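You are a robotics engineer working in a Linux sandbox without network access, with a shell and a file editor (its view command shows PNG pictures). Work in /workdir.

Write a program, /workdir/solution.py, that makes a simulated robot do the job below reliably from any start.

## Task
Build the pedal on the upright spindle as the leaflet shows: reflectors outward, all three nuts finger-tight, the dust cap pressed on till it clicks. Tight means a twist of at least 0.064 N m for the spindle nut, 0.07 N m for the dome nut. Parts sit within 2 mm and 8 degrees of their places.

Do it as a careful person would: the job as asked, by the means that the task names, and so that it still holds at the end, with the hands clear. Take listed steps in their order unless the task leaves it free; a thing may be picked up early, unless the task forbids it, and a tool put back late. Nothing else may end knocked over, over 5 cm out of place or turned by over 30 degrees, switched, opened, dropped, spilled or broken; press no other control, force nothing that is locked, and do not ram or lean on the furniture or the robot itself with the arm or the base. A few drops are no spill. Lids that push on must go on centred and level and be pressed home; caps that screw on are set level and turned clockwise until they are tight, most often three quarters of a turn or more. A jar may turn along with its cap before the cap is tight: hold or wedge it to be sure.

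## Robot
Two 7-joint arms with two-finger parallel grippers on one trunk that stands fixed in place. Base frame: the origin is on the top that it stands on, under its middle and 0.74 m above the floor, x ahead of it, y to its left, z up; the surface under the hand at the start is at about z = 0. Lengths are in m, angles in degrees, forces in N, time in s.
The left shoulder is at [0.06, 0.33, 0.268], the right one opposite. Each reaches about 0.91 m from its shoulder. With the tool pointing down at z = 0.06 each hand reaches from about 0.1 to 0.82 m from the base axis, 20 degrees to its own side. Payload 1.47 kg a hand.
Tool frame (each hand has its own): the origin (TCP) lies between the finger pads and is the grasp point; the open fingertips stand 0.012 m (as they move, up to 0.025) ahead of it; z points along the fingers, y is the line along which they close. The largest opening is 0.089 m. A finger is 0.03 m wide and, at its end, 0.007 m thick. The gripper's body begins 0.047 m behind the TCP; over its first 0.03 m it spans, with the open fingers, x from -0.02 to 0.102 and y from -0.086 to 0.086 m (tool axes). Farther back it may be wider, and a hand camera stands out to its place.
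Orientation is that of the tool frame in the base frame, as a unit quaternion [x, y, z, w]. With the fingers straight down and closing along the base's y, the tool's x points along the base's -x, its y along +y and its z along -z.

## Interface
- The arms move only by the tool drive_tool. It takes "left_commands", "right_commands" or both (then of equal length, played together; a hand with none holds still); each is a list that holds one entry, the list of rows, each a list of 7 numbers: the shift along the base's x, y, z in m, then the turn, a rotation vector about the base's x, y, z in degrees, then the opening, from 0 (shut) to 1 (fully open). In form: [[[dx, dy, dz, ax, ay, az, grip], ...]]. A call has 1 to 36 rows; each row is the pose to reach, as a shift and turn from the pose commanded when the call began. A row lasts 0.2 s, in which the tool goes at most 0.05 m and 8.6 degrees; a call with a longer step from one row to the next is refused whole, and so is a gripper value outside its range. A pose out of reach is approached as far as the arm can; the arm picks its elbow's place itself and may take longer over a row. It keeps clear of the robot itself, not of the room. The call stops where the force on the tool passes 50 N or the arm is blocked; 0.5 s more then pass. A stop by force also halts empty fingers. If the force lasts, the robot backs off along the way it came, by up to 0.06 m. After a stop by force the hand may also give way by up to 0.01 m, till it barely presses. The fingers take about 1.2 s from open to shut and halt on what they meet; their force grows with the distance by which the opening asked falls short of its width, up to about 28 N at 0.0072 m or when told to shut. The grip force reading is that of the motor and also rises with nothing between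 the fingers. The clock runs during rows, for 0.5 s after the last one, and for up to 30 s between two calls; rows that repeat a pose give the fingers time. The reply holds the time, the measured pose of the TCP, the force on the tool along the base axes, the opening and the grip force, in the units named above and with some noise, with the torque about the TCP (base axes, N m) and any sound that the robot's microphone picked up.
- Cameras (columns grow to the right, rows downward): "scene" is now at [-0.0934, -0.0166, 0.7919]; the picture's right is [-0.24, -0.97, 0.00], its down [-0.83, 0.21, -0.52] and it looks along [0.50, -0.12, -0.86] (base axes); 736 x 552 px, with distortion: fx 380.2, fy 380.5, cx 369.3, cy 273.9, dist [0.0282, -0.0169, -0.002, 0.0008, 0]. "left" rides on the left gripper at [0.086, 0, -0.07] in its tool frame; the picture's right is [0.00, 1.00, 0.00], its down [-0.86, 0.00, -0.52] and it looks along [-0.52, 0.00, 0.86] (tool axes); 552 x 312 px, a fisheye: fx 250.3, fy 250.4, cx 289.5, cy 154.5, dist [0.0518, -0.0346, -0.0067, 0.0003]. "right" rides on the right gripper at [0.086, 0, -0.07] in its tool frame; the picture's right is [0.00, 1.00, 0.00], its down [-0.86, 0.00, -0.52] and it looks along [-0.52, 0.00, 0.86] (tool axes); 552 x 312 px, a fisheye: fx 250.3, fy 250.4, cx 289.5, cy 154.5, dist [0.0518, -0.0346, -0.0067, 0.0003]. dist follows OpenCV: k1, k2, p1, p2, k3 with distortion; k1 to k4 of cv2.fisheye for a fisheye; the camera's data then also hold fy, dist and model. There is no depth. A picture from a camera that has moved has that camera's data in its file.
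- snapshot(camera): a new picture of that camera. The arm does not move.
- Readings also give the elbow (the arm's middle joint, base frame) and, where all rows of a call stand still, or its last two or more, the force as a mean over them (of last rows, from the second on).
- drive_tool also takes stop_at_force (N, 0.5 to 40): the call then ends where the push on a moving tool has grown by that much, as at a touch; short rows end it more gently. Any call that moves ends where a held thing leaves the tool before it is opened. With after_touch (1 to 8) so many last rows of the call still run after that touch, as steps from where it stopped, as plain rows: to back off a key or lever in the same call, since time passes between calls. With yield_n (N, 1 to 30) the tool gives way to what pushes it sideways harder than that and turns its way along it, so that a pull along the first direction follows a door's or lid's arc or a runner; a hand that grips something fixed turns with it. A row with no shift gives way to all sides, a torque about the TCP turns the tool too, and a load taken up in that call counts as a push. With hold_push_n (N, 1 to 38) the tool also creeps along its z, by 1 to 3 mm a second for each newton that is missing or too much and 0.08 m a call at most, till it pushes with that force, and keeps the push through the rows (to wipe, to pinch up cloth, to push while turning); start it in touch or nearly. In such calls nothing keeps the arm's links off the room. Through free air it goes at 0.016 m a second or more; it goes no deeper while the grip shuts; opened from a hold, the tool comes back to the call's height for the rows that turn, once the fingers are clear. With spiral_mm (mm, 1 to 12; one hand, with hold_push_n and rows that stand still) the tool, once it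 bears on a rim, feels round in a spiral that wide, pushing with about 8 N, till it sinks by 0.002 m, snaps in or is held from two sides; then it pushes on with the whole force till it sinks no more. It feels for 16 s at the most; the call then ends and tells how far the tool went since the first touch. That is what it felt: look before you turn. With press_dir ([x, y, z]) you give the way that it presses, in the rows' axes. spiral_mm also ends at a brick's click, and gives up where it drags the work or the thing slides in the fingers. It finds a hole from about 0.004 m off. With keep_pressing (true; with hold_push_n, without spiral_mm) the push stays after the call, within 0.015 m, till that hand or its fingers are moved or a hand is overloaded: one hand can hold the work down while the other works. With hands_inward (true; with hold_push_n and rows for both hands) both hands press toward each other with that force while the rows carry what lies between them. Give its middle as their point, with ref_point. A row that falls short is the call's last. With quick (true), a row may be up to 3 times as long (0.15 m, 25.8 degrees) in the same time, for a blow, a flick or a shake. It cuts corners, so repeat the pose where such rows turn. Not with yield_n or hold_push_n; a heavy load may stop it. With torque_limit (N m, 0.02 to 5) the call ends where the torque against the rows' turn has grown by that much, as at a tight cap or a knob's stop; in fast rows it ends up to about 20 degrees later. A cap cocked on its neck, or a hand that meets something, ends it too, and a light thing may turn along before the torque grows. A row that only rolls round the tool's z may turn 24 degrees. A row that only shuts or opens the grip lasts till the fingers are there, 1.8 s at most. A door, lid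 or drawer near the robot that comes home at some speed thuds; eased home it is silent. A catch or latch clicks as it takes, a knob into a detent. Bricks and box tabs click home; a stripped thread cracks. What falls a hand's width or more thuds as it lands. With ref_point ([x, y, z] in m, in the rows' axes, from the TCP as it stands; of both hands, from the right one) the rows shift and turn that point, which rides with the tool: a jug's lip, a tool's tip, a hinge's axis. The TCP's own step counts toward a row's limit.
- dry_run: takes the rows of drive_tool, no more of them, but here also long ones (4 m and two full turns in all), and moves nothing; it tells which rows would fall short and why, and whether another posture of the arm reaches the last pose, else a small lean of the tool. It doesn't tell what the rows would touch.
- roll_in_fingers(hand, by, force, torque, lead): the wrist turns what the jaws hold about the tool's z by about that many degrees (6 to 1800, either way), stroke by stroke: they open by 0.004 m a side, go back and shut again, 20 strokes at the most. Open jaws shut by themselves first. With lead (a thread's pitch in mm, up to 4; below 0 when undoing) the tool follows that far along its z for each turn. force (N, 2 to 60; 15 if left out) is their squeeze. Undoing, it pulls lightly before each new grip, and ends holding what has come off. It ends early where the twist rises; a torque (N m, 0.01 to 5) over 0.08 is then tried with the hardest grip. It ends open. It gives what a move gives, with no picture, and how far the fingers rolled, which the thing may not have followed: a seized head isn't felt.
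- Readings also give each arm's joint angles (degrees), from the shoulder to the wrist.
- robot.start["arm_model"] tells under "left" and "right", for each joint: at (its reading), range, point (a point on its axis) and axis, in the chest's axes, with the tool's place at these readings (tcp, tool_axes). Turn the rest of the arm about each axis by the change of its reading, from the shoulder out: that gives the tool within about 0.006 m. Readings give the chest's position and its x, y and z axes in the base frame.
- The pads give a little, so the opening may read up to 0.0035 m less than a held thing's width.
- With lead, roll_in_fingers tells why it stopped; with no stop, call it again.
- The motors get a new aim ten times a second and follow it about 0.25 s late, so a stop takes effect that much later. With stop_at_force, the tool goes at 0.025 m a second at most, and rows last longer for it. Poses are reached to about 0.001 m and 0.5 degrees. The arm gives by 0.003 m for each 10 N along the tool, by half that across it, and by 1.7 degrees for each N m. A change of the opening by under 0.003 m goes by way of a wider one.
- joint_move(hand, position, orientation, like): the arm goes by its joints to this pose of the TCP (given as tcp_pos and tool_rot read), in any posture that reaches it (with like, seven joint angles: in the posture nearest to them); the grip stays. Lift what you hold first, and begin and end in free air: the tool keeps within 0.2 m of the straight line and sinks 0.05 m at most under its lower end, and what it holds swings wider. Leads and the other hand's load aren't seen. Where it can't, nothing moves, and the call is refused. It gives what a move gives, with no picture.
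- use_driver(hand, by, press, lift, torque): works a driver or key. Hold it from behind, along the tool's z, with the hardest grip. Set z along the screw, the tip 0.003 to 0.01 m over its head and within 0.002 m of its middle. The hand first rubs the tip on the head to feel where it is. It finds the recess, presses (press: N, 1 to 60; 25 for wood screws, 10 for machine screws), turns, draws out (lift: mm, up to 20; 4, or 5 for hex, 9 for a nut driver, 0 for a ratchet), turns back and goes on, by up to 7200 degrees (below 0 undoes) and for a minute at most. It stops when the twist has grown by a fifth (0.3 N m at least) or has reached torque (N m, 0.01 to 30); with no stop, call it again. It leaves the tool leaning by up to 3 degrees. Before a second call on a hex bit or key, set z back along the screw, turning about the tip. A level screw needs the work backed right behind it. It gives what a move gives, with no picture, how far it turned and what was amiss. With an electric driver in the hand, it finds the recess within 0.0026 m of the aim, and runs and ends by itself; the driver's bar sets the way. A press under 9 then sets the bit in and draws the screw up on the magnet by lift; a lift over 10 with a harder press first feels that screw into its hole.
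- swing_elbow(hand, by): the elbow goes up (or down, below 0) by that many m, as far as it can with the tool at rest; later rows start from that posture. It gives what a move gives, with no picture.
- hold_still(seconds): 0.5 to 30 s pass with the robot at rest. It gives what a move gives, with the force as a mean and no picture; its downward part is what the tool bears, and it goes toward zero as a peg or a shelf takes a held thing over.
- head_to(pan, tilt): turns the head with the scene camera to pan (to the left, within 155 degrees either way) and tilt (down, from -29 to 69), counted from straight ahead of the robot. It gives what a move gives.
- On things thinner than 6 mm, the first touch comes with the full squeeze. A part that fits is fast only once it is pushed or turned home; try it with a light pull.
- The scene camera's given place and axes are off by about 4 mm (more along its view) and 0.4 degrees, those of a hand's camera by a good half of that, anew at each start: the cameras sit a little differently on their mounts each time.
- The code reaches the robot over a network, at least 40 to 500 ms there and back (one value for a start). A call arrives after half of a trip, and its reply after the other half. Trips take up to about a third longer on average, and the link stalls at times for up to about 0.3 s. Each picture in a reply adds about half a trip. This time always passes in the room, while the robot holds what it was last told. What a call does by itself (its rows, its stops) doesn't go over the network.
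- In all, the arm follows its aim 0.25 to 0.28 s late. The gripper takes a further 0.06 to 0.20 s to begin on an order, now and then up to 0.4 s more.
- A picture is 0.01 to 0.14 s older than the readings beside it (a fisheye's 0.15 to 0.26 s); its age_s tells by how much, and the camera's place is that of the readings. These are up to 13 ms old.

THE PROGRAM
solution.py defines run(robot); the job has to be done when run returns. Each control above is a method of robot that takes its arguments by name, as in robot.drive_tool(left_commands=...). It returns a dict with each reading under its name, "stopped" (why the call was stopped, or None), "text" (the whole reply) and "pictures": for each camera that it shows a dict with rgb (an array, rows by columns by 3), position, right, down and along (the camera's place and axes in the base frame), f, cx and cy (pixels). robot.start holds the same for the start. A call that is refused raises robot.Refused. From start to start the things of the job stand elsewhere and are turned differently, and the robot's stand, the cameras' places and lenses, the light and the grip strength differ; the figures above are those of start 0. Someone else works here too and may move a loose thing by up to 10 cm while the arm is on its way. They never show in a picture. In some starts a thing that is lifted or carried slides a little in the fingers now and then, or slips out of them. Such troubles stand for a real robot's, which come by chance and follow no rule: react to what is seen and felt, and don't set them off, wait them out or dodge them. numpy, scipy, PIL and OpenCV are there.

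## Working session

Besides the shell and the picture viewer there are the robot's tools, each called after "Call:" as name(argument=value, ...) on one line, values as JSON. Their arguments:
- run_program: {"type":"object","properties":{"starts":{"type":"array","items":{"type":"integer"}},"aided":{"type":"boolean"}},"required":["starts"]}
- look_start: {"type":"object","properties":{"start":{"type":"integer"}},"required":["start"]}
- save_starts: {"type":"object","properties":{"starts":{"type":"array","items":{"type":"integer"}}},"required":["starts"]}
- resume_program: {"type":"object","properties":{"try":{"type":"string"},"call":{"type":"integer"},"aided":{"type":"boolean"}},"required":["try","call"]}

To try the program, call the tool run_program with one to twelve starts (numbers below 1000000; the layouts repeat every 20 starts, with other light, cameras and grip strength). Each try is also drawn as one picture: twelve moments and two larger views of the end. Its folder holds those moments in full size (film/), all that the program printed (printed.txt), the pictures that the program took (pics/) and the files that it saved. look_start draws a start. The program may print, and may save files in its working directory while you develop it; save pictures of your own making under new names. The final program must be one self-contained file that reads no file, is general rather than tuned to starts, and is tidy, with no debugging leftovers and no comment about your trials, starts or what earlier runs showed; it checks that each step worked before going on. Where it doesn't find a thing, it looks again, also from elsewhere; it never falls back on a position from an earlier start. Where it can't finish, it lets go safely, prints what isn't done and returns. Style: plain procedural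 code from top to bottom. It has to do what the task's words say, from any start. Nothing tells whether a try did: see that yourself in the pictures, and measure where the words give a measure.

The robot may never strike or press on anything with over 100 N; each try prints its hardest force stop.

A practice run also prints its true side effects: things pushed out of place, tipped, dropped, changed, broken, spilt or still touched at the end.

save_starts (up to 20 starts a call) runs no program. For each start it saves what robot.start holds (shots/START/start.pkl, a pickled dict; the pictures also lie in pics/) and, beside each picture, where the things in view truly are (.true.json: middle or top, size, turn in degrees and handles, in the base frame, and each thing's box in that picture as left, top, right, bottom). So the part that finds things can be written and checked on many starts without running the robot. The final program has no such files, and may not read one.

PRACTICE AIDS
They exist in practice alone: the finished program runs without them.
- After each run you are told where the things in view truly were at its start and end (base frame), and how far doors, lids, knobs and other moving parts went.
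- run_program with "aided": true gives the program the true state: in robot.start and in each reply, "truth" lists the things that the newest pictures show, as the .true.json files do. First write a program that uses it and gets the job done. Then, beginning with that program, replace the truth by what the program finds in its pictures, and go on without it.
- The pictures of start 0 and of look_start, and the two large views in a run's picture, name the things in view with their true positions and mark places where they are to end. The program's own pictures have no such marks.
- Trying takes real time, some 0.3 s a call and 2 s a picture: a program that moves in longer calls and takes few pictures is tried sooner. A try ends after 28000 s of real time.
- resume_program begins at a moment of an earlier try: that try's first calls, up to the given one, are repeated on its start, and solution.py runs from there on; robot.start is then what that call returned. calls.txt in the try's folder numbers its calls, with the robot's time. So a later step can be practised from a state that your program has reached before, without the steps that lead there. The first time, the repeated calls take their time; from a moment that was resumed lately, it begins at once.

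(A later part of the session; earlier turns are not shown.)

Call:
run_program(starts=[8,11,12,13,17,18,19,14], aided=true)

```text
start 8: the program ran to its end; ended at 2026 s after 1454 calls; force stops 0; side effects: none; picture: runs/037_start8/film.png
truly, at the start (base frame, m): large bearing middle [0.312, 0.047, 0.025], turned -91.0 degrees; pedal barrel middle [0.473, -0.026, 0.052], turned 59.0 degrees; small bearing middle [0.311, -0.021, 0.025], turned -91.0 degrees; brass washer middle [0.372, 0.045, 0.023], turned -91.0 degrees; pedal end plate middle [0.317, -0.257, 0.019], turned -108.0 degrees; rubber tread middle [0.426, -0.136, 0.031], turned 162.0 degrees; amber reflector middle [0.359, -0.304, 0.041], turned -18.0 degrees; rubber tread middle [0.488, -0.291, 0.012], turned -8.0 degrees; amber reflector middle [0.379, -0.243, 0.041], turned -18.0 degrees; spindle nut middle [0.371, -0.023, 0.025], turned -91.0 degrees; dust cap middle [0.241, -0.128, 0.01], turned 140.0 degrees; dome nut middle [0.186, -0.092, 0.007], turned 100.0 degrees; dome nut middle [0.487, -0.201, 0.007], turned 167.0 degrees; spoke guard middle [0.451, 0.16, 0.077], turned -90.0 degrees; peg board middle [0.348, -0.267, 0.012], turned -108.0 degrees; shiny twenty-eight-tooth sprocket middle [0.403, 0.16, 0.065], turned -90.0 degrees
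truly, at the end (base frame, m): large bearing middle [0.348, -0.13, 0.039], turned -115.0 degrees; pedal barrel middle [0.348, -0.13, 0.078], turned 99.0 degrees; small bearing middle [0.348, -0.13, 0.118], turned -95.0 degrees; brass washer middle [0.348, -0.13, 0.122], turned -101.0 degrees; pedal end plate middle [0.348, -0.13, 0.109], turned -81.0 degrees; rubber tread middle [0.344, -0.101, 0.077], turned 98.0 degrees; amber reflector middle [0.354, -0.167, 0.076], turned 100.0 degrees; rubber tread middle [0.353, -0.158, 0.077], turned -80.0 degrees; amber reflector middle [0.343, -0.093, 0.076], turned 98.0 degrees; spindle nut middle [0.348, -0.13, 0.126], turned -105.0 degrees; dust cap middle [0.241, -0.128, 0.01], turned 140.0 degrees; dome nut middle [0.352, -0.087, 0.116], turned 163.0 degrees; dome nut middle [0.344, -0.101, 0.122], turned -173.0 degrees; leaflet middle [0.619, -0.122, 0.133], turned -90.0 degrees; peg board middle [0.346, -0.267, 0.012], turned -108.0 degrees; lockring middle [0.253, 0.45, 0.007], turned -90.0 degrees
1517 Trying again: the dome nut finds no way on.
1703 Trying again: the hand fell short.
1893 Trying again: the hand can't get at the dome nut.
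1915 Trying again: the hand can't get at the dome nut.
1937 Trying again: the hand can't get at the dome nut.
1986 Trying again: the hand can't get at the dome nut.
2016 Trying again: the hand can't get at the dome nut.
2019 Not done: dome nut, dome nut, dust cap, because the dome nut could not be fitted.
2026 END real 1290 cpu 65

start 11: the program ran to its end; ended at 1996 s after 1426 calls; force stops 0; side effects: none; picture: runs/037_start11/film.png
truly, at the start (base frame, m): large bearing middle [0.286, 0.059, 0.025], turned -90.0 degrees; pedal barrel middle [0.439, -0.172, 0.042], turned 54.0 degrees; small bearing middle [0.286, -0.009, 0.025], turned -90.0 degrees; brass washer middle [0.346, 0.059, 0.023], turned -90.0 degrees; pedal end plate middle [0.218, -0.316, 0.019], turned -75.0 degrees; rubber tread middle [0.265, -0.148, 0.012], turned -75.0 degrees; amber reflector middle [0.279, -0.333, 0.041], turned 15.0 degrees; rubber tread middle [0.408, -0.083, 0.031], turned -169.0 degrees; amber reflector middle [0.262, -0.271, 0.041], turned 15.0 degrees; spindle nut middle [0.346, -0.009, 0.025], turned -90.0 degrees; dust cap middle [0.537, 0.106, 0.01], turned -155.0 degrees; dome nut middle [0.475, -0.407, 0.007], turned 61.0 degrees; dome nut middle [0.284, -0.077, 0.007], turned 39.0 degrees; spoke guard middle [0.451, 0.16, 0.077], turned -90.0 degrees; shiny twenty-eight-tooth sprocket middle [0.403, 0.16, 0.065], turned -90.0 degrees; shiny sixteen-tooth sprocket middle [0.354, 0.16, 0.041], turned -90.0 degrees
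truly, at the end (base frame, m): large bearing middle [0.348, -0.13, 0.039], turned -109.0 degrees; pedal barrel middle [0.348, -0.129, 0.078], turned 90.0 degrees; small bearing middle [0.348, -0.13, 0.118], turned -101.0 degrees; brass washer middle [0.348, -0.13, 0.122], turned -109.0 degrees; pedal end plate middle [0.348, -0.129, 0.109], turned 90.0 degrees; rubber tread middle [0.348, -0.101, 0.077], turned 91.0 degrees; amber reflector middle [0.348, -0.092, 0.076], turned 91.0 degrees; rubber tread middle [0.348, -0.159, 0.077], turned -89.0 degrees; amber reflector middle [0.348, -0.167, 0.076], turned 90.0 degrees; spindle nut middle [0.348, -0.13, 0.126], turned -104.0 degrees; dust cap middle [0.348, -0.129, 0.126], turned -101.0 degrees; dome nut middle [0.348, -0.1, 0.117], turned -133.0 degrees; dome nut middle [0.348, -0.158, 0.117], turned 45.0 degrees; peg board middle [0.358, 0.025, 0.019], turned -90.0 degrees; lockring middle [0.253, 0.45, 0.007], turned -90.0 degrees; axle end cap middle [0.253, 0.37, 0.01], turned -90.0 degrees
1991 The pedal is built.
1996 END real 1304 cpu 43

start 12: the program ran to its end; ended at 1672 s after 1151 calls; force stops 0; side effects: none; picture: runs/037_start12/film.png
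truly, at the start (base frame, m): large bearing middle [0.286, 0.009, 0.025], turned -90.0 degrees; pedal barrel middle [0.158, -0.063, 0.042], turned 132.0 degrees; small bearing middle [0.286, -0.059, 0.025], turned -90.0 degrees; brass washer middle [0.346, 0.009, 0.023], turned -90.0 degrees; pedal end plate middle [0.342, -0.34, 0.019], turned -90.0 degrees; rubber tread middle [0.177, -0.261, 0.031], turned 90.0 degrees; amber reflector middle [0.396, -0.372, 0.041], turned 0.0 degrees; rubber tread middle [0.287, -0.448, 0.031], turned -154.0 degrees; amber reflector middle [0.396, -0.308, 0.041], turned 0.0 degrees; spindle nut middle [0.346, -0.059, 0.025], turned -90.0 degrees; dust cap middle [0.195, -0.14, 0.01], turned 86.0 degrees; dome nut middle [0.194, -0.207, 0.007], turned 44.0 degrees; dome nut middle [0.25, -0.19, 0.007], turned -24.0 degrees; spoke guard middle [0.451, 0.11, 0.077], turned -90.0 degrees; shiny twenty-eight-tooth sprocket middle [0.403, 0.11, 0.065], turned -90.0 degrees; leaflet middle [0.447, -0.71, 0.133], turned -90.0 degrees
truly, at the end (base frame, m): large bearing middle [0.348, -0.18, 0.039], turned -127.0 degrees; pedal barrel middle [0.348, -0.179, 0.078], turned 90.0 degrees; small bearing middle [0.348, -0.179, 0.118], turned -124.0 degrees; brass washer middle [0.348, -0.18, 0.122], turned -116.0 degrees; pedal end plate middle [0.348, -0.179, 0.109], turned -90.0 degrees; rubber tread middle [0.348, -0.208, 0.077], turned -89.0 degrees; amber reflector middle [0.348, -0.142, 0.076], turned 90.0 degrees; rubber tread middle [0.348, -0.15, 0.077], turned 90.0 degrees; amber reflector middle [0.348, -0.217, 0.076], turned 91.0 degrees; spindle nut middle [0.348, -0.18, 0.126], turned -105.0 degrees; dust cap middle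 [0.348, -0.179, 0.126], turned 144.0 degrees; dome nut middle [0.348, -0.208, 0.117], turned 44.0 degrees; dome nut middle [0.348, -0.15, 0.117], turned -134.0 degrees; leaflet middle [0.59, -0.215, 0.133], turned -89.0 degrees; peg board middle [0.358, -0.025, 0.019], turned -90.0 degrees; peg board middle [0.374, -0.34, 0.012], turned -90.0 degrees
862 Trying again: the reflector slipped out of the fingers.
1668 The pedal is built.
1672 END real 1034 cpu 35

start 13: the program ran to its end; ended at 499 s after 432 calls; force stops 0; side effects: none; picture: runs/037_start13/film.png
truly, at the start (base frame, m): large bearing middle [0.195, 0.05, 0.025], turned -91.0 degrees; pedal barrel middle [0.031, -0.155, 0.042], turned -51.0 degrees; small bearing middle [0.194, -0.018, 0.025], turned -91.0 degrees; brass washer middle [0.255, 0.048, 0.023], turned -91.0 degrees; pedal end plate middle [0.224, -0.301, 0.019], turned -93.0 degrees; rubber tread middle [0.406, -0.377, 0.031], turned 30.0 degrees; amber reflector middle [0.277, -0.335, 0.041], turned -3.0 degrees; rubber tread middle [0.363, -0.179, 0.031], turned 64.0 degrees; amber reflector middle [0.28, -0.271, 0.041], turned -3.0 degrees; spindle nut middle [0.254, -0.02, 0.025], turned -91.0 degrees; dust cap middle [0.309, -0.165, 0.01], turned -128.0 degrees; dome nut middle [0.324, -0.096, 0.007], turned 60.0 degrees; dome nut middle [0.324, -0.256, 0.017], turned 119.0 degrees; leaflet middle [0.505, -0.108, 0.133], turned -91.0 degrees; spoke guard middle [0.351, 0.16, 0.077], turned -90.0 degrees; shiny twenty-eight-tooth sprocket middle [0.303, 0.16, 0.065], turned -90.0 degrees
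truly, at the end (base frame, m): large bearing middle [0.248, -0.13, 0.039], turned -124.0 degrees; pedal barrel middle [0.248, -0.13, 0.078], turned -90.0 degrees; small bearing middle [0.248, -0.13, 0.118], turned -95.0 degrees; brass washer middle [0.248, -0.13, 0.122], turned -96.0 degrees; pedal end plate middle [0.224, -0.301, 0.019], turned -93.0 degrees; rubber tread middle [0.406, -0.377, 0.031], turned 30.0 degrees; amber reflector middle [0.277, -0.335, 0.041], turned -3.0 degrees; rubber tread middle [0.363, -0.179, 0.031], turned 64.0 degrees; amber reflector middle [0.28, -0.271, 0.041], turned -3.0 degrees; spindle nut middle [0.279, -0.026, 0.017], turned 137.0 degrees; dust cap middle [0.309, -0.165, 0.01], turned -128.0 degrees; dome nut middle [0.324, -0.096, 0.007], turned 60.0 degrees; dome nut middle [0.324, -0.256, 0.017], turned 119.0 degrees; peg board middle [0.266, 0.014, 0.019], turned -91.0 degrees; shiny twenty-eight-tooth sprocket middle [0.303, 0.16, 0.065], turned -90.0 degrees; spoke guard middle [0.351, 0.16, 0.077], turned -90.0 degrees
490 Trying again: the spindle nut slipped out of the fingers.
496 Not done: spindle nut, tread, tread, reflector, reflector, end plate, dome nut, dome nut, dust cap, because the hand fell short.
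499 END real 283 cpu 18

start 17: the program ran to its end; ended at 2133 s after 1372 calls; force stops 0; side effects: none; picture: runs/037_start17/film.png
truly, at the start (base frame, m): large bearing middle [0.193, -0.02, 0.025], turned -82.0 degrees; pedal barrel middle [0.45, -0.08, 0.042], turned -179.0 degrees; small bearing middle [0.202, -0.087, 0.025], turned -82.0 degrees; brass washer middle [0.253, -0.012, 0.023], turned -82.0 degrees; pedal end plate middle [0.324, -0.311, 0.019], turned -93.0 degrees; rubber tread middle [0.361, -0.453, 0.031], turned -128.0 degrees; amber reflector middle [0.377, -0.346, 0.041], turned -3.0 degrees; rubber tread middle [0.139, -0.24, 0.031], turned -97.0 degrees; amber reflector middle [0.38, -0.282, 0.041], turned -3.0 degrees; spindle nut middle [0.262, -0.079, 0.025], turned -82.0 degrees; dust cap middle [0.161, -0.367, 0.01], turned 115.0 degrees; dome nut middle [0.463, -0.425, 0.007], turned -147.0 degrees; dome nut middle [0.493, -0.175, 0.007], turned -41.0 degrees; spoke guard middle [0.451, 0.11, 0.077], turned -90.0 degrees; shiny twenty-eight-tooth sprocket middle [0.403, 0.11, 0.065], turned -90.0 degrees; shiny sixteen-tooth sprocket middle [0.354, 0.11, 0.041], turned -90.0 degrees
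truly, at the end (base frame, m): large bearing middle [0.348, -0.18, 0.039], turned -118.0 degrees; pedal barrel middle [0.348, -0.18, 0.078], turned 90.0 degrees; small bearing middle [0.348, -0.18, 0.118], turned -101.0 degrees; brass washer middle [0.348, -0.18, 0.122], turned 178.0 degrees; pedal end plate middle [0.347, -0.181, 0.109], turned -90.0 degrees; rubber tread middle [0.348, -0.151, 0.077], turned 93.0 degrees; amber reflector middle [0.347, -0.143, 0.076], turned 93.0 degrees; rubber tread middle [0.347, -0.209, 0.077], turned -90.0 degrees; amber reflector middle [0.348, -0.218, 0.076], turned -91.0 degrees; spindle nut middle [0.348, -0.18, 0.126], turned -103.0 degrees; dust cap middle [0.348, -0.18, 0.126], turned -113.0 degrees; dome nut middle [0.348, -0.209, 0.117], turned -12.0 degrees; dome nut middle [0.348, -0.151, 0.117], turned -17.0 degrees; peg board middle [0.355, -0.313, 0.012], turned -93.0 degrees; peg board middle [0.27, -0.044, 0.019], turned -82.0 degrees; lockring middle [0.253, 0.4, 0.007], turned -90.0 degrees
2129 The pedal is built.
2133 END real 1451 cpu 36

start 18: the program ran to its end; ended at 1762 s after 1228 calls; force stops 0; side effects: none; picture: runs/037_start18/film.png
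truly, at the start (base frame, m): large bearing middle [0.167, 0.053, 0.025], turned -94.0 degrees; pedal barrel middle [0.202, -0.138, 0.042], turned -96.0 degrees; small bearing middle [0.162, -0.015, 0.025], turned -94.0 degrees; brass washer middle [0.227, 0.049, 0.023], turned -94.0 degrees; pedal end plate middle [0.235, -0.284, 0.019], turned -100.0 degrees; rubber tread middle [0.265, -0.14, 0.037], turned -177.0 degrees; amber reflector middle [0.283, -0.325, 0.041], turned -10.0 degrees; rubber tread middle [0.369, -0.148, 0.031], turned 72.0 degrees; amber reflector middle [0.294, -0.262, 0.041], turned -10.0 degrees; spindle nut middle [0.222, -0.019, 0.025], turned -94.0 degrees; dust cap middle [0.061, -0.077, 0.01], turned 18.0 degrees; dome nut middle [0.402, -0.375, 0.007], turned -44.0 degrees; dome nut middle [0.203, -0.42, 0.007], turned -90.0 degrees; leaflet middle [0.579, -0.139, 0.133], turned -91.0 degrees; spoke guard middle [0.401, 0.16, 0.077], turned -90.0 degrees; shiny twenty-eight-tooth sprocket middle [0.353, 0.16, 0.065], turned -90.0 degrees
truly, at the end (base frame, m): large bearing middle [0.298, -0.13, 0.039], turned -122.0 degrees; pedal barrel middle [0.298, -0.129, 0.078], turned -90.0 degrees; small bearing middle [0.298, -0.13, 0.118], turned -125.0 degrees; brass washer middle [0.298, -0.13, 0.122], turned -128.0 degrees; pedal end plate middle [0.298, -0.129, 0.109], turned -90.0 degrees; rubber tread middle [0.298, -0.159, 0.077], turned -90.0 degrees; amber reflector middle [0.298, -0.167, 0.076], turned 91.0 degrees; rubber tread middle [0.298, -0.1, 0.077], turned 90.0 degrees; amber reflector middle [0.297, -0.091, 0.076], turned 90.0 degrees; spindle nut middle [0.298, -0.13, 0.126], turned -120.0 degrees; dust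 cap middle [0.298, -0.129, 0.127], turned -8.0 degrees; dome nut middle [0.298, -0.1, 0.117], turned -22.0 degrees; dome nut middle [0.298, -0.158, 0.117], turned 165.0 degrees; peg board middle [0.236, 0.015, 0.019], turned -94.0 degrees; peg board middle [0.265, -0.289, 0.012], turned -100.0 degrees; lockring middle [0.203, 0.45, 0.007], turned -90.0 degrees
1758 The pedal is built.
1762 END real 1185 cpu 35

start 19: the program ran to its end; ended at 1769 s after 1011 calls; force stops 0; side effects: none; picture: runs/037_start19/film.png
truly, at the start (base frame, m): large bearing middle [0.286, -0.041, 0.025], turned -90.0 degrees; pedal barrel middle [0.495, -0.071, 0.042], turned 92.0 degrees; small bearing middle [0.286, -0.109, 0.025], turned -90.0 degrees; brass washer middle [0.346, -0.041, 0.023], turned -90.0 degrees; pedal end plate middle [0.316, -0.422, 0.019], turned -93.0 degrees; rubber tread middle [0.226, -0.225, 0.031], turned 5.0 degrees; amber reflector middle [0.369, -0.457, 0.041], turned -3.0 degrees; rubber tread middle [0.253, -0.321, 0.031], turned 59.0 degrees; amber reflector middle [0.372, -0.393, 0.041], turned -3.0 degrees; spindle nut middle [0.346, -0.109, 0.025], turned -90.0 degrees; dust cap middle [0.181, -0.362, 0.01], turned -6.0 degrees; dome nut middle [0.237, -0.281, 0.007], turned 77.0 degrees; dome nut middle [0.411, -0.379, 0.017], turned 33.0 degrees; shiny twenty-eight-tooth sprocket middle [0.403, 0.06, 0.065], turned -90.0 degrees; shiny twenty-tooth sprocket middle [0.306, 0.06, 0.049], turned -90.0 degrees; spoke guard middle [0.451, 0.06, 0.077], turned -90.0 degrees
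truly, at the end (base frame, m): large bearing middle [0.348, -0.23, 0.039], turned -109.0 degrees; pedal barrel middle [0.349, -0.23, 0.078], turned 90.0 degrees; small bearing middle [0.348, -0.23, 0.118], turned -101.0 degrees; pedal end plate middle [0.348, -0.23, 0.109], turned -90.0 degrees; rubber tread middle [0.349, -0.201, 0.077], turned 91.0 degrees; amber reflector middle [0.349, -0.268, 0.076], turned 88.0 degrees; rubber tread middle [0.349, -0.259, 0.077], turned -91.0 degrees; amber reflector middle [0.348, -0.192, 0.076], turned 91.0 degrees; dust cap middle [0.348, -0.229, 0.127], turned 98.0 degrees; dome nut middle [0.349, -0.259, 0.117], turned 106.0 degrees; dome nut middle [0.349, -0.201, 0.117], turned -132.0 degrees; peg board middle [0.358, -0.075, 0.019], turned -90.0 degrees; leaflet middle [0.627, -0.23, 0.133], turned -90.0 degrees; peg board middle [0.348, -0.423, 0.012], turned -93.0 degrees; peg board middle [0.353, 0.438, 0.015], turned -90.0 degrees; lockring middle [0.253, 0.35, 0.007], turned -90.0 degrees
1764 The pedal is built.
1769 END real 1099 cpu 29

start 14: the program ran to its end; ended at 1626 s after 1161 calls; force stops 0; side effects: none; picture: runs/037_start14/film.png
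truly, at the start (base frame, m): large bearing middle [0.281, 0.106, 0.025], turned -95.0 degrees; pedal barrel middle [0.179, -0.145, 0.042], turned 5.0 degrees; small bearing middle [0.275, 0.038, 0.025], turned -95.0 degrees; brass washer middle [0.34, 0.101, 0.023], turned -95.0 degrees; pedal end plate middle [0.338, -0.238, 0.019], turned -92.0 degrees; rubber tread middle [0.234, -0.339, 0.031], turned -68.0 degrees; amber reflector middle [0.391, -0.273, 0.041], turned -2.0 degrees; rubber tread middle [0.158, 0.002, 0.031], turned 55.0 degrees; amber reflector middle [0.394, -0.209, 0.041], turned -2.0 degrees; spindle nut middle [0.335, 0.033, 0.025], turned -95.0 degrees; dust cap middle [0.5, -0.358, 0.01], turned -127.0 degrees; dome nut middle [0.388, -0.241, 0.017], turned 131.0 degrees; dome nut middle [0.194, -0.216, 0.007], turned 74.0 degrees; peg board middle [0.37, -0.24, 0.012], turned -92.0 degrees; spoke guard middle [0.451, 0.21, 0.077], turned -90.0 degrees; shiny twenty-eight-tooth sprocket middle [0.403, 0.21, 0.065], turned -90.0 degrees
truly, at the end (base frame, m): large bearing middle [0.348, -0.08, 0.039], turned -106.0 degrees; pedal barrel middle [0.348, -0.08, 0.078], turned -90.0 degrees; small bearing middle [0.348, -0.08, 0.118], turned -101.0 degrees; brass washer middle [0.348, -0.08, 0.122], turned -95.0 degrees; pedal end plate middle [0.348, -0.08, 0.109], turned -90.0 degrees; rubber tread middle [0.348, -0.05, 0.077], turned 90.0 degrees; amber reflector middle [0.348, -0.042, 0.076], turned 90.0 degrees; rubber tread middle [0.348, -0.109, 0.077], turned -91.0 degrees; amber reflector middle [0.348, -0.117, 0.076], turned 89.0 degrees; spindle nut middle [0.348, -0.08, 0.126], turned -105.0 degrees; dust cap middle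 [0.348, -0.08, 0.126], turned -144.0 degrees; dome nut middle [0.348, -0.109, 0.117], turned -71.0 degrees; dome nut middle [0.348, -0.051, 0.117], turned 102.0 degrees; leaflet middle [0.591, -0.068, 0.133], turned -91.0 degrees; peg board middle [0.349, 0.065, 0.019], turned -95.0 degrees; peg board middle [0.369, -0.244, 0.012], turned -84.0 degrees
994 Trying again: the fingers missed the dome nut.
1622 The pedal is built.
1626 END real 1068 cpu 31
```

```bash
cd /workdir; wc -l src/*.py; ls; ls runs 2>/dev/null | tail -20; ls -d */037* 2>/dev/null
```

```text
   293 src/a_motion.py
   154 src/b_camera.py
   205 src/c_shapes.py
   467 src/d_find.py
   315 src/e_room.py
   308 src/f_hand.py
   529 src/g_build.py
  2271 total
bak
data
dev
log.txt
pics
runs
shots
solution.py
src
start0
033_start3
033_start6
033_start9
034_start12
035_start10
035_start11
035_start13
035_start8
036_start10
036_start14
036_start15
036_start4
037_start11
037_start12
037_start13
037_start14
037_start17
037_start18
037_start19
037_start8
runs/037_start11
runs/037_start12
runs/037_start13
runs/037_start14
runs/037_start17
runs/037_start18
runs/037_start19
runs/037_start8
```

```bash
cd /workdir; cat src/g_build.py
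```

```text
# ---------------------------------------------------------------- the pedal

TUBE_TOP, ROD_TOP, TREAD_LENGTH, SLOT_MIDDLE, FLANGE_LIP = 119.5, 117.5, 62.0, 8.45, 2.6
SEAT_HEIGHTS = {"large bearing": 36.0, "barrel": 36.0, "small bearing": 115.5, "washer": 120.7, "spindle nut": 122.6,
                "tread": 46.5, "reflector": 46.5, "end plate": 108.5, "dome nut": 111.0, "dust cap": 116.0}
SEAT_RADII = {"tread": ROD_RADIUS, "dome nut": ROD_RADIUS, "reflector": ROD_RADIUS + SLOT_MIDDLE}
CARRY_HEIGHT = SPINDLE_TOP + 22
NUT_TORQUE = 0.12
SEATED = 1.4
# For pushing a part down: the fingers' opening and yaws, how far outward of the part's middle they press, and the force.
PUSHES = {"small bearing": (10.5, ACROSS, 0, 8), "washer": (10.5, ACROSS, 0, 5), "tread": (8, ACROSS, 0, 10),
          "reflector": (0, ALONG, 3.5, 8), "end plate": (26, ALONG, 0, 10), "dome nut": (0, ALONG, 0, 3),
          "dust cap": (0, ACROSS, 0, 20)}


def seat_of(name, side=0):
    """Where a part belongs in the pedal's frame, whose x runs along the flange."""
    return turn(z=180 * side) @ shift(SEAT_RADII.get(name, 0.0), 0, SEAT_HEIGHTS[name])


def upright(pose):
    return shift(*pose[:3, 3]) @ turn(z=bearing(pose[:3, 0]))


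def see_pedal(views, parts):
    """Measures, by these of its parts, how the pedal has turned on the spindle and how it leans in its play."""
    large = [(part.kind.shape, part.seat) for part in parts if part.kind.name in ("barrel", "tread", "end plate")]
    if not large:
        return
    shape, centred = joined(large), shift(*room.stand[:3, 3]) @ turn(z=bearing(room.pedal[:3, 0]))
    for turns in (np.arange(-6, 7, 2), np.arange(-90, 90, 3)):
        match, pose = best_match(views, shape, [centred @ turn(z=more) for more in turns], level_moves(1, 1))
        if match > 0.3:
            break
    room.pedal = fit(views, shape, lambda x, y, *lean: shift(x, y) @ about(centred[:3, 3] + 40 * UP, turn(*lean)) @ pose,
                     [0.3, 0.3, 0.5, 0.5, 5], (3, 2, 1.5, 1.2))


def tone_shown(views, sort, pose):
    """How strongly the sort's tone shows at the pose, in the view that shows it best."""
    points = apply(pose, [sort.shape.edges[:, 0] * [scale, scale, 1] for scale in np.arange(0.5, 1, 0.1)])
    return max(np.percentile(sample(view.colour, project(view, points)) @ sort.tone[0], 92) for view in views)


def feel_seat(part):
    """Like see_seat, by the height at which the fingertips meet something."""
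    part.raised = push_down(part)
    part.pose = room.pedal @ part.seat @ shift(z=part.raised)
    return part.raised > -2.4


def see_seat(part, count=2):
    """Looks for a part at its seat or stuck above it; notes its pose, and how far it is raised and turned."""
    sort = part.kind
    views = views_of(apply(room.pedal @ part.seat, UP * height_of(sort)), count, 50)
    others = [other for other in room.built if other is not part]
    see_pedal(views, others + [part])
    if sort.shape is DOME_NUT:
        return feel_seat(part)
    place = room.pedal @ part.seat
    blockers = solids_at(STAND_DETAIL, room.stand) + [planes for other in others
                                                      for planes in solids_at(other.kind.shape, room.pedal @ other.seat)]
    turns = np.arange(-40, 41, 10) if sort.rests[0].period in (60, 360) else [0]
    raises = np.outer(np.arange(-0.5, min(SPINDLE_TOP + 1 - part.seat[2, 3], 72), 0.5), UP)
    rough = best_match(views, sort.shape, [place @ turn(z=yaw) for yaw in turns], raises, blockers)[1]
    part.pose = refit(views, sort.shape, rough, blockers, rise=1)
    if sort.shape is TREAD:
        part.pose = right_way_round(views, part.pose, blockers)
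    part.raised, part.turned = part.pose[2, 3] - place[2, 3], bearing((inverse(place) @ part.pose)[:3, 0])
    part.match = edge_match(views, sort.shape, part.pose, blockers=blockers)[0] / sort.usual_match
    return part.match > 0.5 and tone_shown(views, sort, part.pose) > 0.8


# ---------------------------------------------------------------- putting a part on

def foot_of_held():
    return (measured() @ arm.held.in_hand)[:3, 3]


def holding_at(point, yaw):
    """The hand's pose that has the held part upright with its foot at the point."""
    return shift(*point) @ turn(z=yaw) @ inverse(arm.held.in_hand)


def carry_over(place, yaws):
    """Brings the held part over a place, turned there by the handiest of the yaws; returns its bearing."""
    outward = (place[:3, 3] - room.stand[:3, 3]) * [1, 1, 0]
    options = []
    for yaw in bearing(place[:3, 0]) + np.array(yaws):
        pose = holding_at([*place[:2, 3], CARRY_HEIGHT], yaw)
        options.append(SimpleNamespace(pose=pose, yaw=yaw, then=[], cost=pose[:3, 2] @ outward / 3))
    best = safest(obstacles(), options, lambda option: gap(), 1)
    if best is None:
        raise Trouble(f"the hand can't bring the {arm.held.kind.name} to its place")
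    travel(best.pose)
    see_held(look())
    return best.yaw


def come_over(entry, yaw):
    go(holding_at(entry + 8 * UP, yaw), 10)
    see_held(look())
    go(holding_at(entry + 2 * UP, yaw), 4)


def find_way_in(entry, yaw, depth=3.0, force=2.0, twists=(0,), tries=70):
    """Sets the held part's foot lightly on spots ever farther round the entry, till it sinks in by that depth."""
    drift, last_level = np.zeros(3), 0.0
    for attempt in range(tries):
        spot = entry + heading(137.5 * attempt) * 0.22 * np.sqrt(attempt % 35)
        above = holding_at(spot - drift + 1.6 * UP, yaw + twists[attempt % len(twists)])
        drive([shift(z=above[2, 3] - arm.aim[2, 3]) @ arm.aim, above])
        if attempt % 8 == 7:
            see_held(look())
        feel_down(depth + 3 + 0.3 * force, force, 0.4)
        miss = foot_of_held() - spot
        if miss[2] < -depth:
            return
        drift += 0.3 * miss * [1, 1, 0] - 0.1 * drift
        early, last_level = min(last_level, miss[2]), miss[2]
        if early > 1.2:
            # Two early touches running show that the part hangs lower than it seemed to.
            arm.held.in_hand = shift(*-early * measured()[2, :3]) @ arm.held.in_hand
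            last_level = 0.0
    raise Trouble(f"the {arm.held.kind.name} finds no way on")


def enter(entry, yaw, **options):
    come_over(entry, yaw)
    find_way_in(entry, yaw, **options)


def side_force():
    drive([arm.aim] * 3)
    return np.array(arm.reading["right_mean force"]) * [1, 1, 0]


def slide_down(end):
    """Lowers the held part till its foot is at end; where it catches, it feels round in a spiral for the way on."""
    middle, caught = foot_of_held(), 0
    for _ in range(50):
        left = foot_of_held()[2] - end
        if left < 1:
            return
        if feel_down(left - 4, 5, 3) if left > 7 and not caught else feel_down(min(left + 0.3, 7), 5, 0.6):
            foot = foot_of_held()
            caught += 1
            if foot[2] < end + (8 if caught > 12 else 2):
                return
            middle = middle + 0.1 * side_force()
            way = middle + 0.45 * np.sqrt((caught - 1) % 12) * heading(137.5 * caught) - foot
            drive([shift(z=1.5) @ arm.aim, shift(*way[:2], 1.5) @ arm.aim])
        elif caught:
            middle, caught = foot_of_held(), 0
    raise Trouble(f"the {arm.held.kind.name} sticks on its way down")


def foot_over_fingertips():
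    return foot_of_held()[2] - apply(measured(), hand_points(round(gap())))[:, 2].min()


def slide_fingers_to(level):
    """Lowers the held part till the fingertips are at that level."""
    slide_down(level + foot_over_fingertips())


def leave_on():
    """Lets go, and lifts the hand clear of the pedal."""
    let_go()
    lowest = apply(arm.aim, hand_points(round(arm.opening)))[:, 2].min()
    rise(max(5.0, SPINDLE_TOP + 22 - lowest), 10)


def thread_on_spindle(sort, yaws, force):
    """Fetches a part and brings it onto the spindle's tip; returns its bearing."""
    fetch(sort)
    yaw = carry_over(room.stand @ turn(z=90), yaws)
    room_below = SPINDLE_TOP - TUBE_TOP - foot_over_fingertips()
    enter(apply(room.stand, UP * SPINDLE_TOP), yaw, depth=np.clip(room_below - 2.5, 1.3, 3), force=force)
    go(holding_at([*room.stand[:2, 3], foot_of_held()[2]], yaw))
    return yaw


# ---------------------------------------------------------------- working on what is on

def lower_to(pose, opening):
    """Comes down on a pose with the fingers at that opening; tells whether they touched something."""
    set_opening(opening)
    start = shift(z=max(0.0, SPINDLE_TOP + 22 + tip_length(opening) - pose[2, 3])) @ pose
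    travel(hover(obstacles(), start, opening))
    return feel_down(arm.aim[2, 3] - pose[2, 3], 4, 2)


def push_down(part, force=None):
    """Presses on a part with the fingertips on both sides of what it slides on; returns how far it is over its seat."""
    opening, yaws, outward, usual_force = PUSHES[part.kind.name]
    top = apply(room.pedal @ part.seat, [outward, 0, height_of(part.kind)])
    poses = [hand_pose(top + UP * tip_length(opening), bearing(room.pedal[:3, 0]) + yaw) for yaw in yaws]
    lower_to(min(poses, key=wrist_cost), opening)
    press(force or usual_force, 10)
    raised = measured()[2, 3] - tip_length(opening) - top[2]
    ease_off(SPINDLE_TOP + 30 - top[2])
    return raised


def push_home(part):
    if push_down(part) > SEATED:
        raise Trouble(f"the {part.kind.name} doesn't go down to its seat")


def take_hold(sort, pose):
    """Grips a part that is on the spindle or on a rod."""
    resting = SimpleNamespace(pose=upright(pose), rest=sort.rests[0])
    grip = min(grips_for(resting, resting.rest.holds[:1]), key=lambda grip: grip.cost + wrist_cost(grip.pose))
    if lower_to(grip.pose, grip.width + FINGER_ROOM):
        raise Trouble(f"a finger met something beside the {sort.name}")
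    set_opening(0)


def turn_by(sort, pose, angle):
    take_hold(sort, pose)
    go(about(pose[:3, 3], turn(z=angle)) @ arm.aim)
    leave_on()


def shake_barrel(pose):
    """Leads the barrel round in its play, so that it and its bearings drop into each other, and leaves it centred."""
    take_hold(KINDS["barrel"], pose)
    centred = shift(*(room.stand[:3, 3] - apply(pose, UP * 68))[:2]) @ arm.aim
    drive([shift(*heading(angle) * min(0.9, (900 - angle) / 300)) @ centred for angle in range(0, 901, 45)])
    leave_on()


# ---------------------------------------------------------------- the steps

def fit_large_bearing(part):
    """It slides the last of its way, which is too long for the fingers."""
    thread_on_spindle(part.kind, ALL_ROUND, 4)
    slide_down(68)
    leave_on()


def mend_large_bearing(part):
    """Nothing: the barrel takes it along to its seat."""


def fit_barrel(part):
    yaw = thread_on_spindle(part.kind, ACROSS, 3)
    slide_down(part.seat[2, 3])
    settle(holding_at([*room.stand[:2, 3], foot_of_held()[2] + 0.3], yaw), apply(arm.held.in_hand, UP * 30), 0.3)
    room.pedal = shift(*room.stand[:3, 3]) @ turn(z=yaw)
    leave_on()


def mend_barrel(part):
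    shake_barrel(part.pose)


def fit_small_bearing(part):
    thread_on_spindle(part.kind, ALL_ROUND, 5)
    slide_fingers_to(TUBE_TOP + 0.5)
    leave_on()
    mend_small_bearing(part)


def mend_small_bearing(part):
    for _ in range(4):
        if push_down(part) < SEATED:
            return
        shake_barrel(room.pedal @ seat_of("barrel"))
    raise Trouble("the small bearing doesn't go into the barrel")


def fit_washer(part):
    thread_on_spindle(part.kind, ALL_ROUND, 2)
    slide_fingers_to(TUBE_TOP + 1.5)
    leave_on()


def fit_spindle_nut(part):
    fetch(part.kind)
    entry = apply(room.stand, UP * SPINDLE_TOP)
    come_over(entry, carry_over(room.stand, ALL_ROUND))
    feel_down(5, 2.5, 0.4)
    for _ in range(8):
        miss = (entry - foot_of_held()) * [1, 1, 0]
        if np.linalg.norm(miss) < 0.7:
            break
        drive([shift(z=2) @ arm.aim, shift(*0.5 * miss + 2 * UP) @ arm.aim])
        feel_down(5, 2.5, 0.4)
    too_high = measured()[2, 3] - tip_length(gap()) - foot_of_held()[2] - 1
    if too_high > 1:
        arm.held = None
        drive([arm.aim] + [shift(z=-too_high) @ arm.aim] * 3, [gap() + 4] * 3 + [0])
    tighten_spindle_nut()


def mend_spindle_nut(part):
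    take_hold(part.kind, shift(*room.stand[:2, 3] - part.pose[:2, 3]) @ part.pose)
    tighten_spindle_nut()


def tighten_spindle_nut():
    arm.held = None
    for _ in range(6):
        arm.reading = ask("roll_in_fingers", hand="right", by=1800, lead=1.25, force=15, torque=NUT_TORQUE)
        arm.aim, arm.opening = measured(), gap()
        if arm.reading["stopped"] or gap() < 18:
            break
    if "torque asked for" not in (arm.reading["stopped"] or "") or gap() < 18:
        raise Trouble("the spindle nut didn't come tight")
    rise(30, 10)


def fit_tread(part):
    place = room.pedal @ part.seat
    fetch(part.kind, place=shift(z=CARRY_HEIGHT - place[2, 3]) @ upright(place))
    yaw = carry_over(place, [0])
    enter(apply(place, UP * (ROD_TOP - part.seat[2, 3])), yaw, force=3)
    slide_down(part.seat[2, 3])
    if foot_of_held()[2] > part.seat[2, 3] + 1.2:
        find_way_in(apply(place, UP * FLANGE_LIP), yaw, 1.4, 4, (0, -2.5, 2.5, -5, 5), 10)
    leave_on()


def is_askew(part):
    return part.kind.shape is TREAD and abs(part.turned) > 4


def mend_tread(part):
    """A tread that has turned a little stands on a lip of the flange."""
    if part.raised < 2 * FLANGE_LIP or is_askew(part):
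        turn_by(part.kind, part.pose, -part.turned)
    if part.raised > 1:
        push_home(part)


def check_tread(tread):
    """Squares a built tread if it has turned on its rod."""
    for _ in range(3):
        if not see_seat(tread, 3) or not is_askew(tread):
            return
        turn_by(tread.kind, tread.pose, -tread.turned)
    see_seat(tread, 3)


def fit_reflector(part):
    tread = next(other for other in room.built if other.kind.shape is TREAD and other.seat[0, 3] * part.seat[0, 3] > 0)
    check_tread(tread)
    place = tread.pose @ shift(SLOT_MIDDLE)
    held = fetch(part.kind)
    if held.in_hand[2, 2] > 0:
        held.in_hand = held.in_hand @ inverse(held.rest.pose) @ turn(z=180) @ held.rest.pose
    enter(apply(place, UP * TREAD_LENGTH), carry_over(place, ACROSS))
    slide_fingers_to(ROD_TOP + 1.5)
    leave_on()


def fit_end_plate(part):
    for tread in [other for other in room.built if other.kind.shape is TREAD]:
        check_tread(tread)
    fetch(part.kind)
    enter(apply(room.pedal, UP * TUBE_TOP), carry_over(room.pedal @ part.seat, ACROSS), depth=4.5, force=3,
          twists=(0, 0.8, -0.8))
    slide_down(part.seat[2, 3])
    is_down = foot_of_held()[2] < part.seat[2, 3] + SEATED
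    leave_on()
    if not is_down:
        push_home(part)


def stroke_for(seat):
    """The hand's yaw in the middle of a stroke, and the nut's offset in the fingers that keeps them off the barrel."""
    place = room.pedal @ seat
    outward = bearing(place[:3, 0])
    return min([(outward, 8), (outward + 180, -8)], key=lambda way: abs(wrist_roll_at(hand_pose(place[:3, 3], way[0]))))


def on_dome_nut(foot, yaw, offset):
    """The hand's pose with the nut between its fingertips."""
    return hand_pose(foot + UP * (2.5 + tip_length(12)), yaw) @ shift(-offset)


def fit_dome_nut(part):
    place = room.pedal @ part.seat
    middle, offset = stroke_for(part.seat)
    start = middle + 60 - bearing(place[:3, 0]) - hand_yaw(inverse(fetch(part.kind, offset).in_hand))
    enter(apply(place, UP * (ROD_TOP - part.seat[2, 3])), carry_over(place, [start]), depth=1.3, force=2.5)
    tighten_dome_nut(foot_of_held(), middle, offset)


def mend_dome_nut(part):
    middle, offset = stroke_for(part.seat)
    if lower_to(on_dome_nut(part.pose[:3, 3], middle + 60, offset), 17):
        raise Trouble("a finger met something beside the dome nut")
    set_opening(0)
    tighten_dome_nut(part.pose[:3, 3].copy(), middle, offset)


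def tighten_dome_nut(foot, middle, offset):
    """Turns the gripped nut by a third of a turn a stroke, till it has withstood the torque twice running."""
    arm.held, stops = None, 0
    for stroke in range(32):
        step = 4 if stops else 8
        sweep = [about(foot, turn(z=-angle)) @ arm.aim for angle in range(step, 121, step)]
        stop = drive(sweep, torque_limit=NUT_TORQUE, **({"hold_push_n": 2} if stroke < 3 else {}))
        if gap() < 9:
            raise Dropped("the fingers lost the dome nut")
        stops = stops + 1 if "torque grew" in (stop or "") else 0
        turned = wrap(middle + 60 - hand_yaw(measured()))
        if stops > 1 and turned < 45:
            set_opening(16)
            return rise(40, 10)
        foot[2] = max(foot[2] - 0.8 * turned / 360, SEAT_HEIGHTS["dome nut"] - 0.5)
        back = between_yaws(middle + 60 - turned, middle + 60)
        poses = [arm.aim] + [on_dome_nut(foot, yaw, offset) for yaw in [*back, back[-1], back[-1]]]
        drive(poses, [16] * (len(poses) - 1) + [0])
    raise Trouble("the dome nut didn't come tight")


def between_yaws(start, end):
    return np.linspace(start, end, int(abs(end - start) / 8) + 2)[1:]


def turn_to_square():
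    return wrap(bearing(room.stand[:3, 1]) - bearing(room.pedal[:3, 0]), 180)


def square_pedal():
    """Turns the pedal back along the stand; it follows the nuts a little as they come tight."""
    plate = next(part for part in room.built if part.kind.shape is END_PLATE)
    for _ in range(3):
        if abs(turn_to_square()) > 3:
            turn_by(plate.kind, room.pedal @ plate.seat, turn_to_square())
            see_seat(plate)
    if abs(turn_to_square()) > 6:
        raise Trouble("the pedal doesn't stay square to the stand")


def fit_dust_cap(part):
    square_pedal()
    across = -hand_yaw(inverse(fetch(part.kind).in_hand))
    yaw = carry_over(room.pedal, [across, across + 180])
    come_over(apply(room.stand, UP * SPINDLE_TOP), yaw)
    arm.heard = ""
    slide_down(TUBE_TOP + 1)
    find_way_in(apply(room.stand, UP * TUBE_TOP), yaw, 1.2, 4)
    leave_on()
    mend_dust_cap(part)


def is_latched():
    """Whether the cap has clicked home since it last popped loose."""
    return arm.heard.rfind("snap") > arm.heard.rfind("pop")


def mend_dust_cap(part):
    for force in (14, 20, 28, 36):
        if push_down(part, force) < SEATED and is_latched():
            return
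    raise Trouble("the dust cap didn't click home")


STEPS = [("large bearing", 0, fit_large_bearing, mend_large_bearing), ("barrel", 0, fit_barrel, mend_barrel),
         ("small bearing", 0, fit_small_bearing, mend_small_bearing), ("washer", 0, fit_washer, push_home),
         ("spindle nut", 0, fit_spindle_nut, mend_spindle_nut),
         ("tread", 0, fit_tread, mend_tread), ("tread", 1, fit_tread, mend_tread),
         ("reflector", 0, fit_reflector, push_home), ("reflector", 1, fit_reflector, push_home),
         ("end plate", 0, fit_end_plate, push_home),
         ("dome nut", 0, fit_dome_nut, mend_dome_nut), ("dome nut", 1, fit_dome_nut, mend_dome_nut),
         ("dust cap", 0, fit_dust_cap, mend_dust_cap)]


def carry_out(name, side, fit_it, mend):
    """Fits a part and checks it at its seat; mends or repeats what has gone wrong."""
    part = SimpleNamespace(kind=KINDS[name], seat=seat_of(name, side))
    action, mended = fit_it, 0
    for _ in range(7):
        trouble = None
        try:
            if not room.built:
                clear_round_spindle()
            action(part)
        except Trouble as why:
            print(f"Trying again: {why}.")
            trouble = why
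            free_hand()
            if action is fit_it and not isinstance(why, Missing) and is_on_table(part.kind):
                continue
        mended += not trouble and action is mend
        if not see_seat(part) and not see_seat(part, 4) and (trouble or is_on_table(part.kind)):
            if isinstance(trouble, Missing):
                raise trouble
            action = fit_it
        elif not trouble and (mended > 1 or part.raised < SEATED + 0.6 * mended and not is_askew(part)):
            room.built.append(part)
            return
        else:
            action = mend
    raise Trouble(f"the {name} could not be fitted")


def park_left_hand():
    start = measured("left")
    poses = between(start, hand_pose([250, 450, 350], 30))
    arm.reading = ask("drive_tool", left_commands=[rows_for(start, poses, [FULL_OPENING] * len(poses))])


def run(robot):
    arm.robot, arm.reading, arm.held = robot, robot.start, None
    arm.aim, arm.opening = measured(), FULL_OPENING
    arm.base = np.array(robot.start["arm_model"]["right"]["point"][0]) * 1000
    try:
        park_left_hand()
        survey()
        for step in STEPS:
            carry_out(*step)
        square_pedal()
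        if not is_latched():
            mend_dust_cap(room.built[-1])
        print("The pedal is built.")
    except Trouble as why:
        left = ", ".join(name for name, *_ in STEPS[len(room.built):]) or "the last check"
        print(f"Not done: {left}, because {why}.")
        if room.stand is not None:
            free_hand()
    ease_off(max(5.0, FREE_HEIGHT - arm.aim[2, 3]))
```

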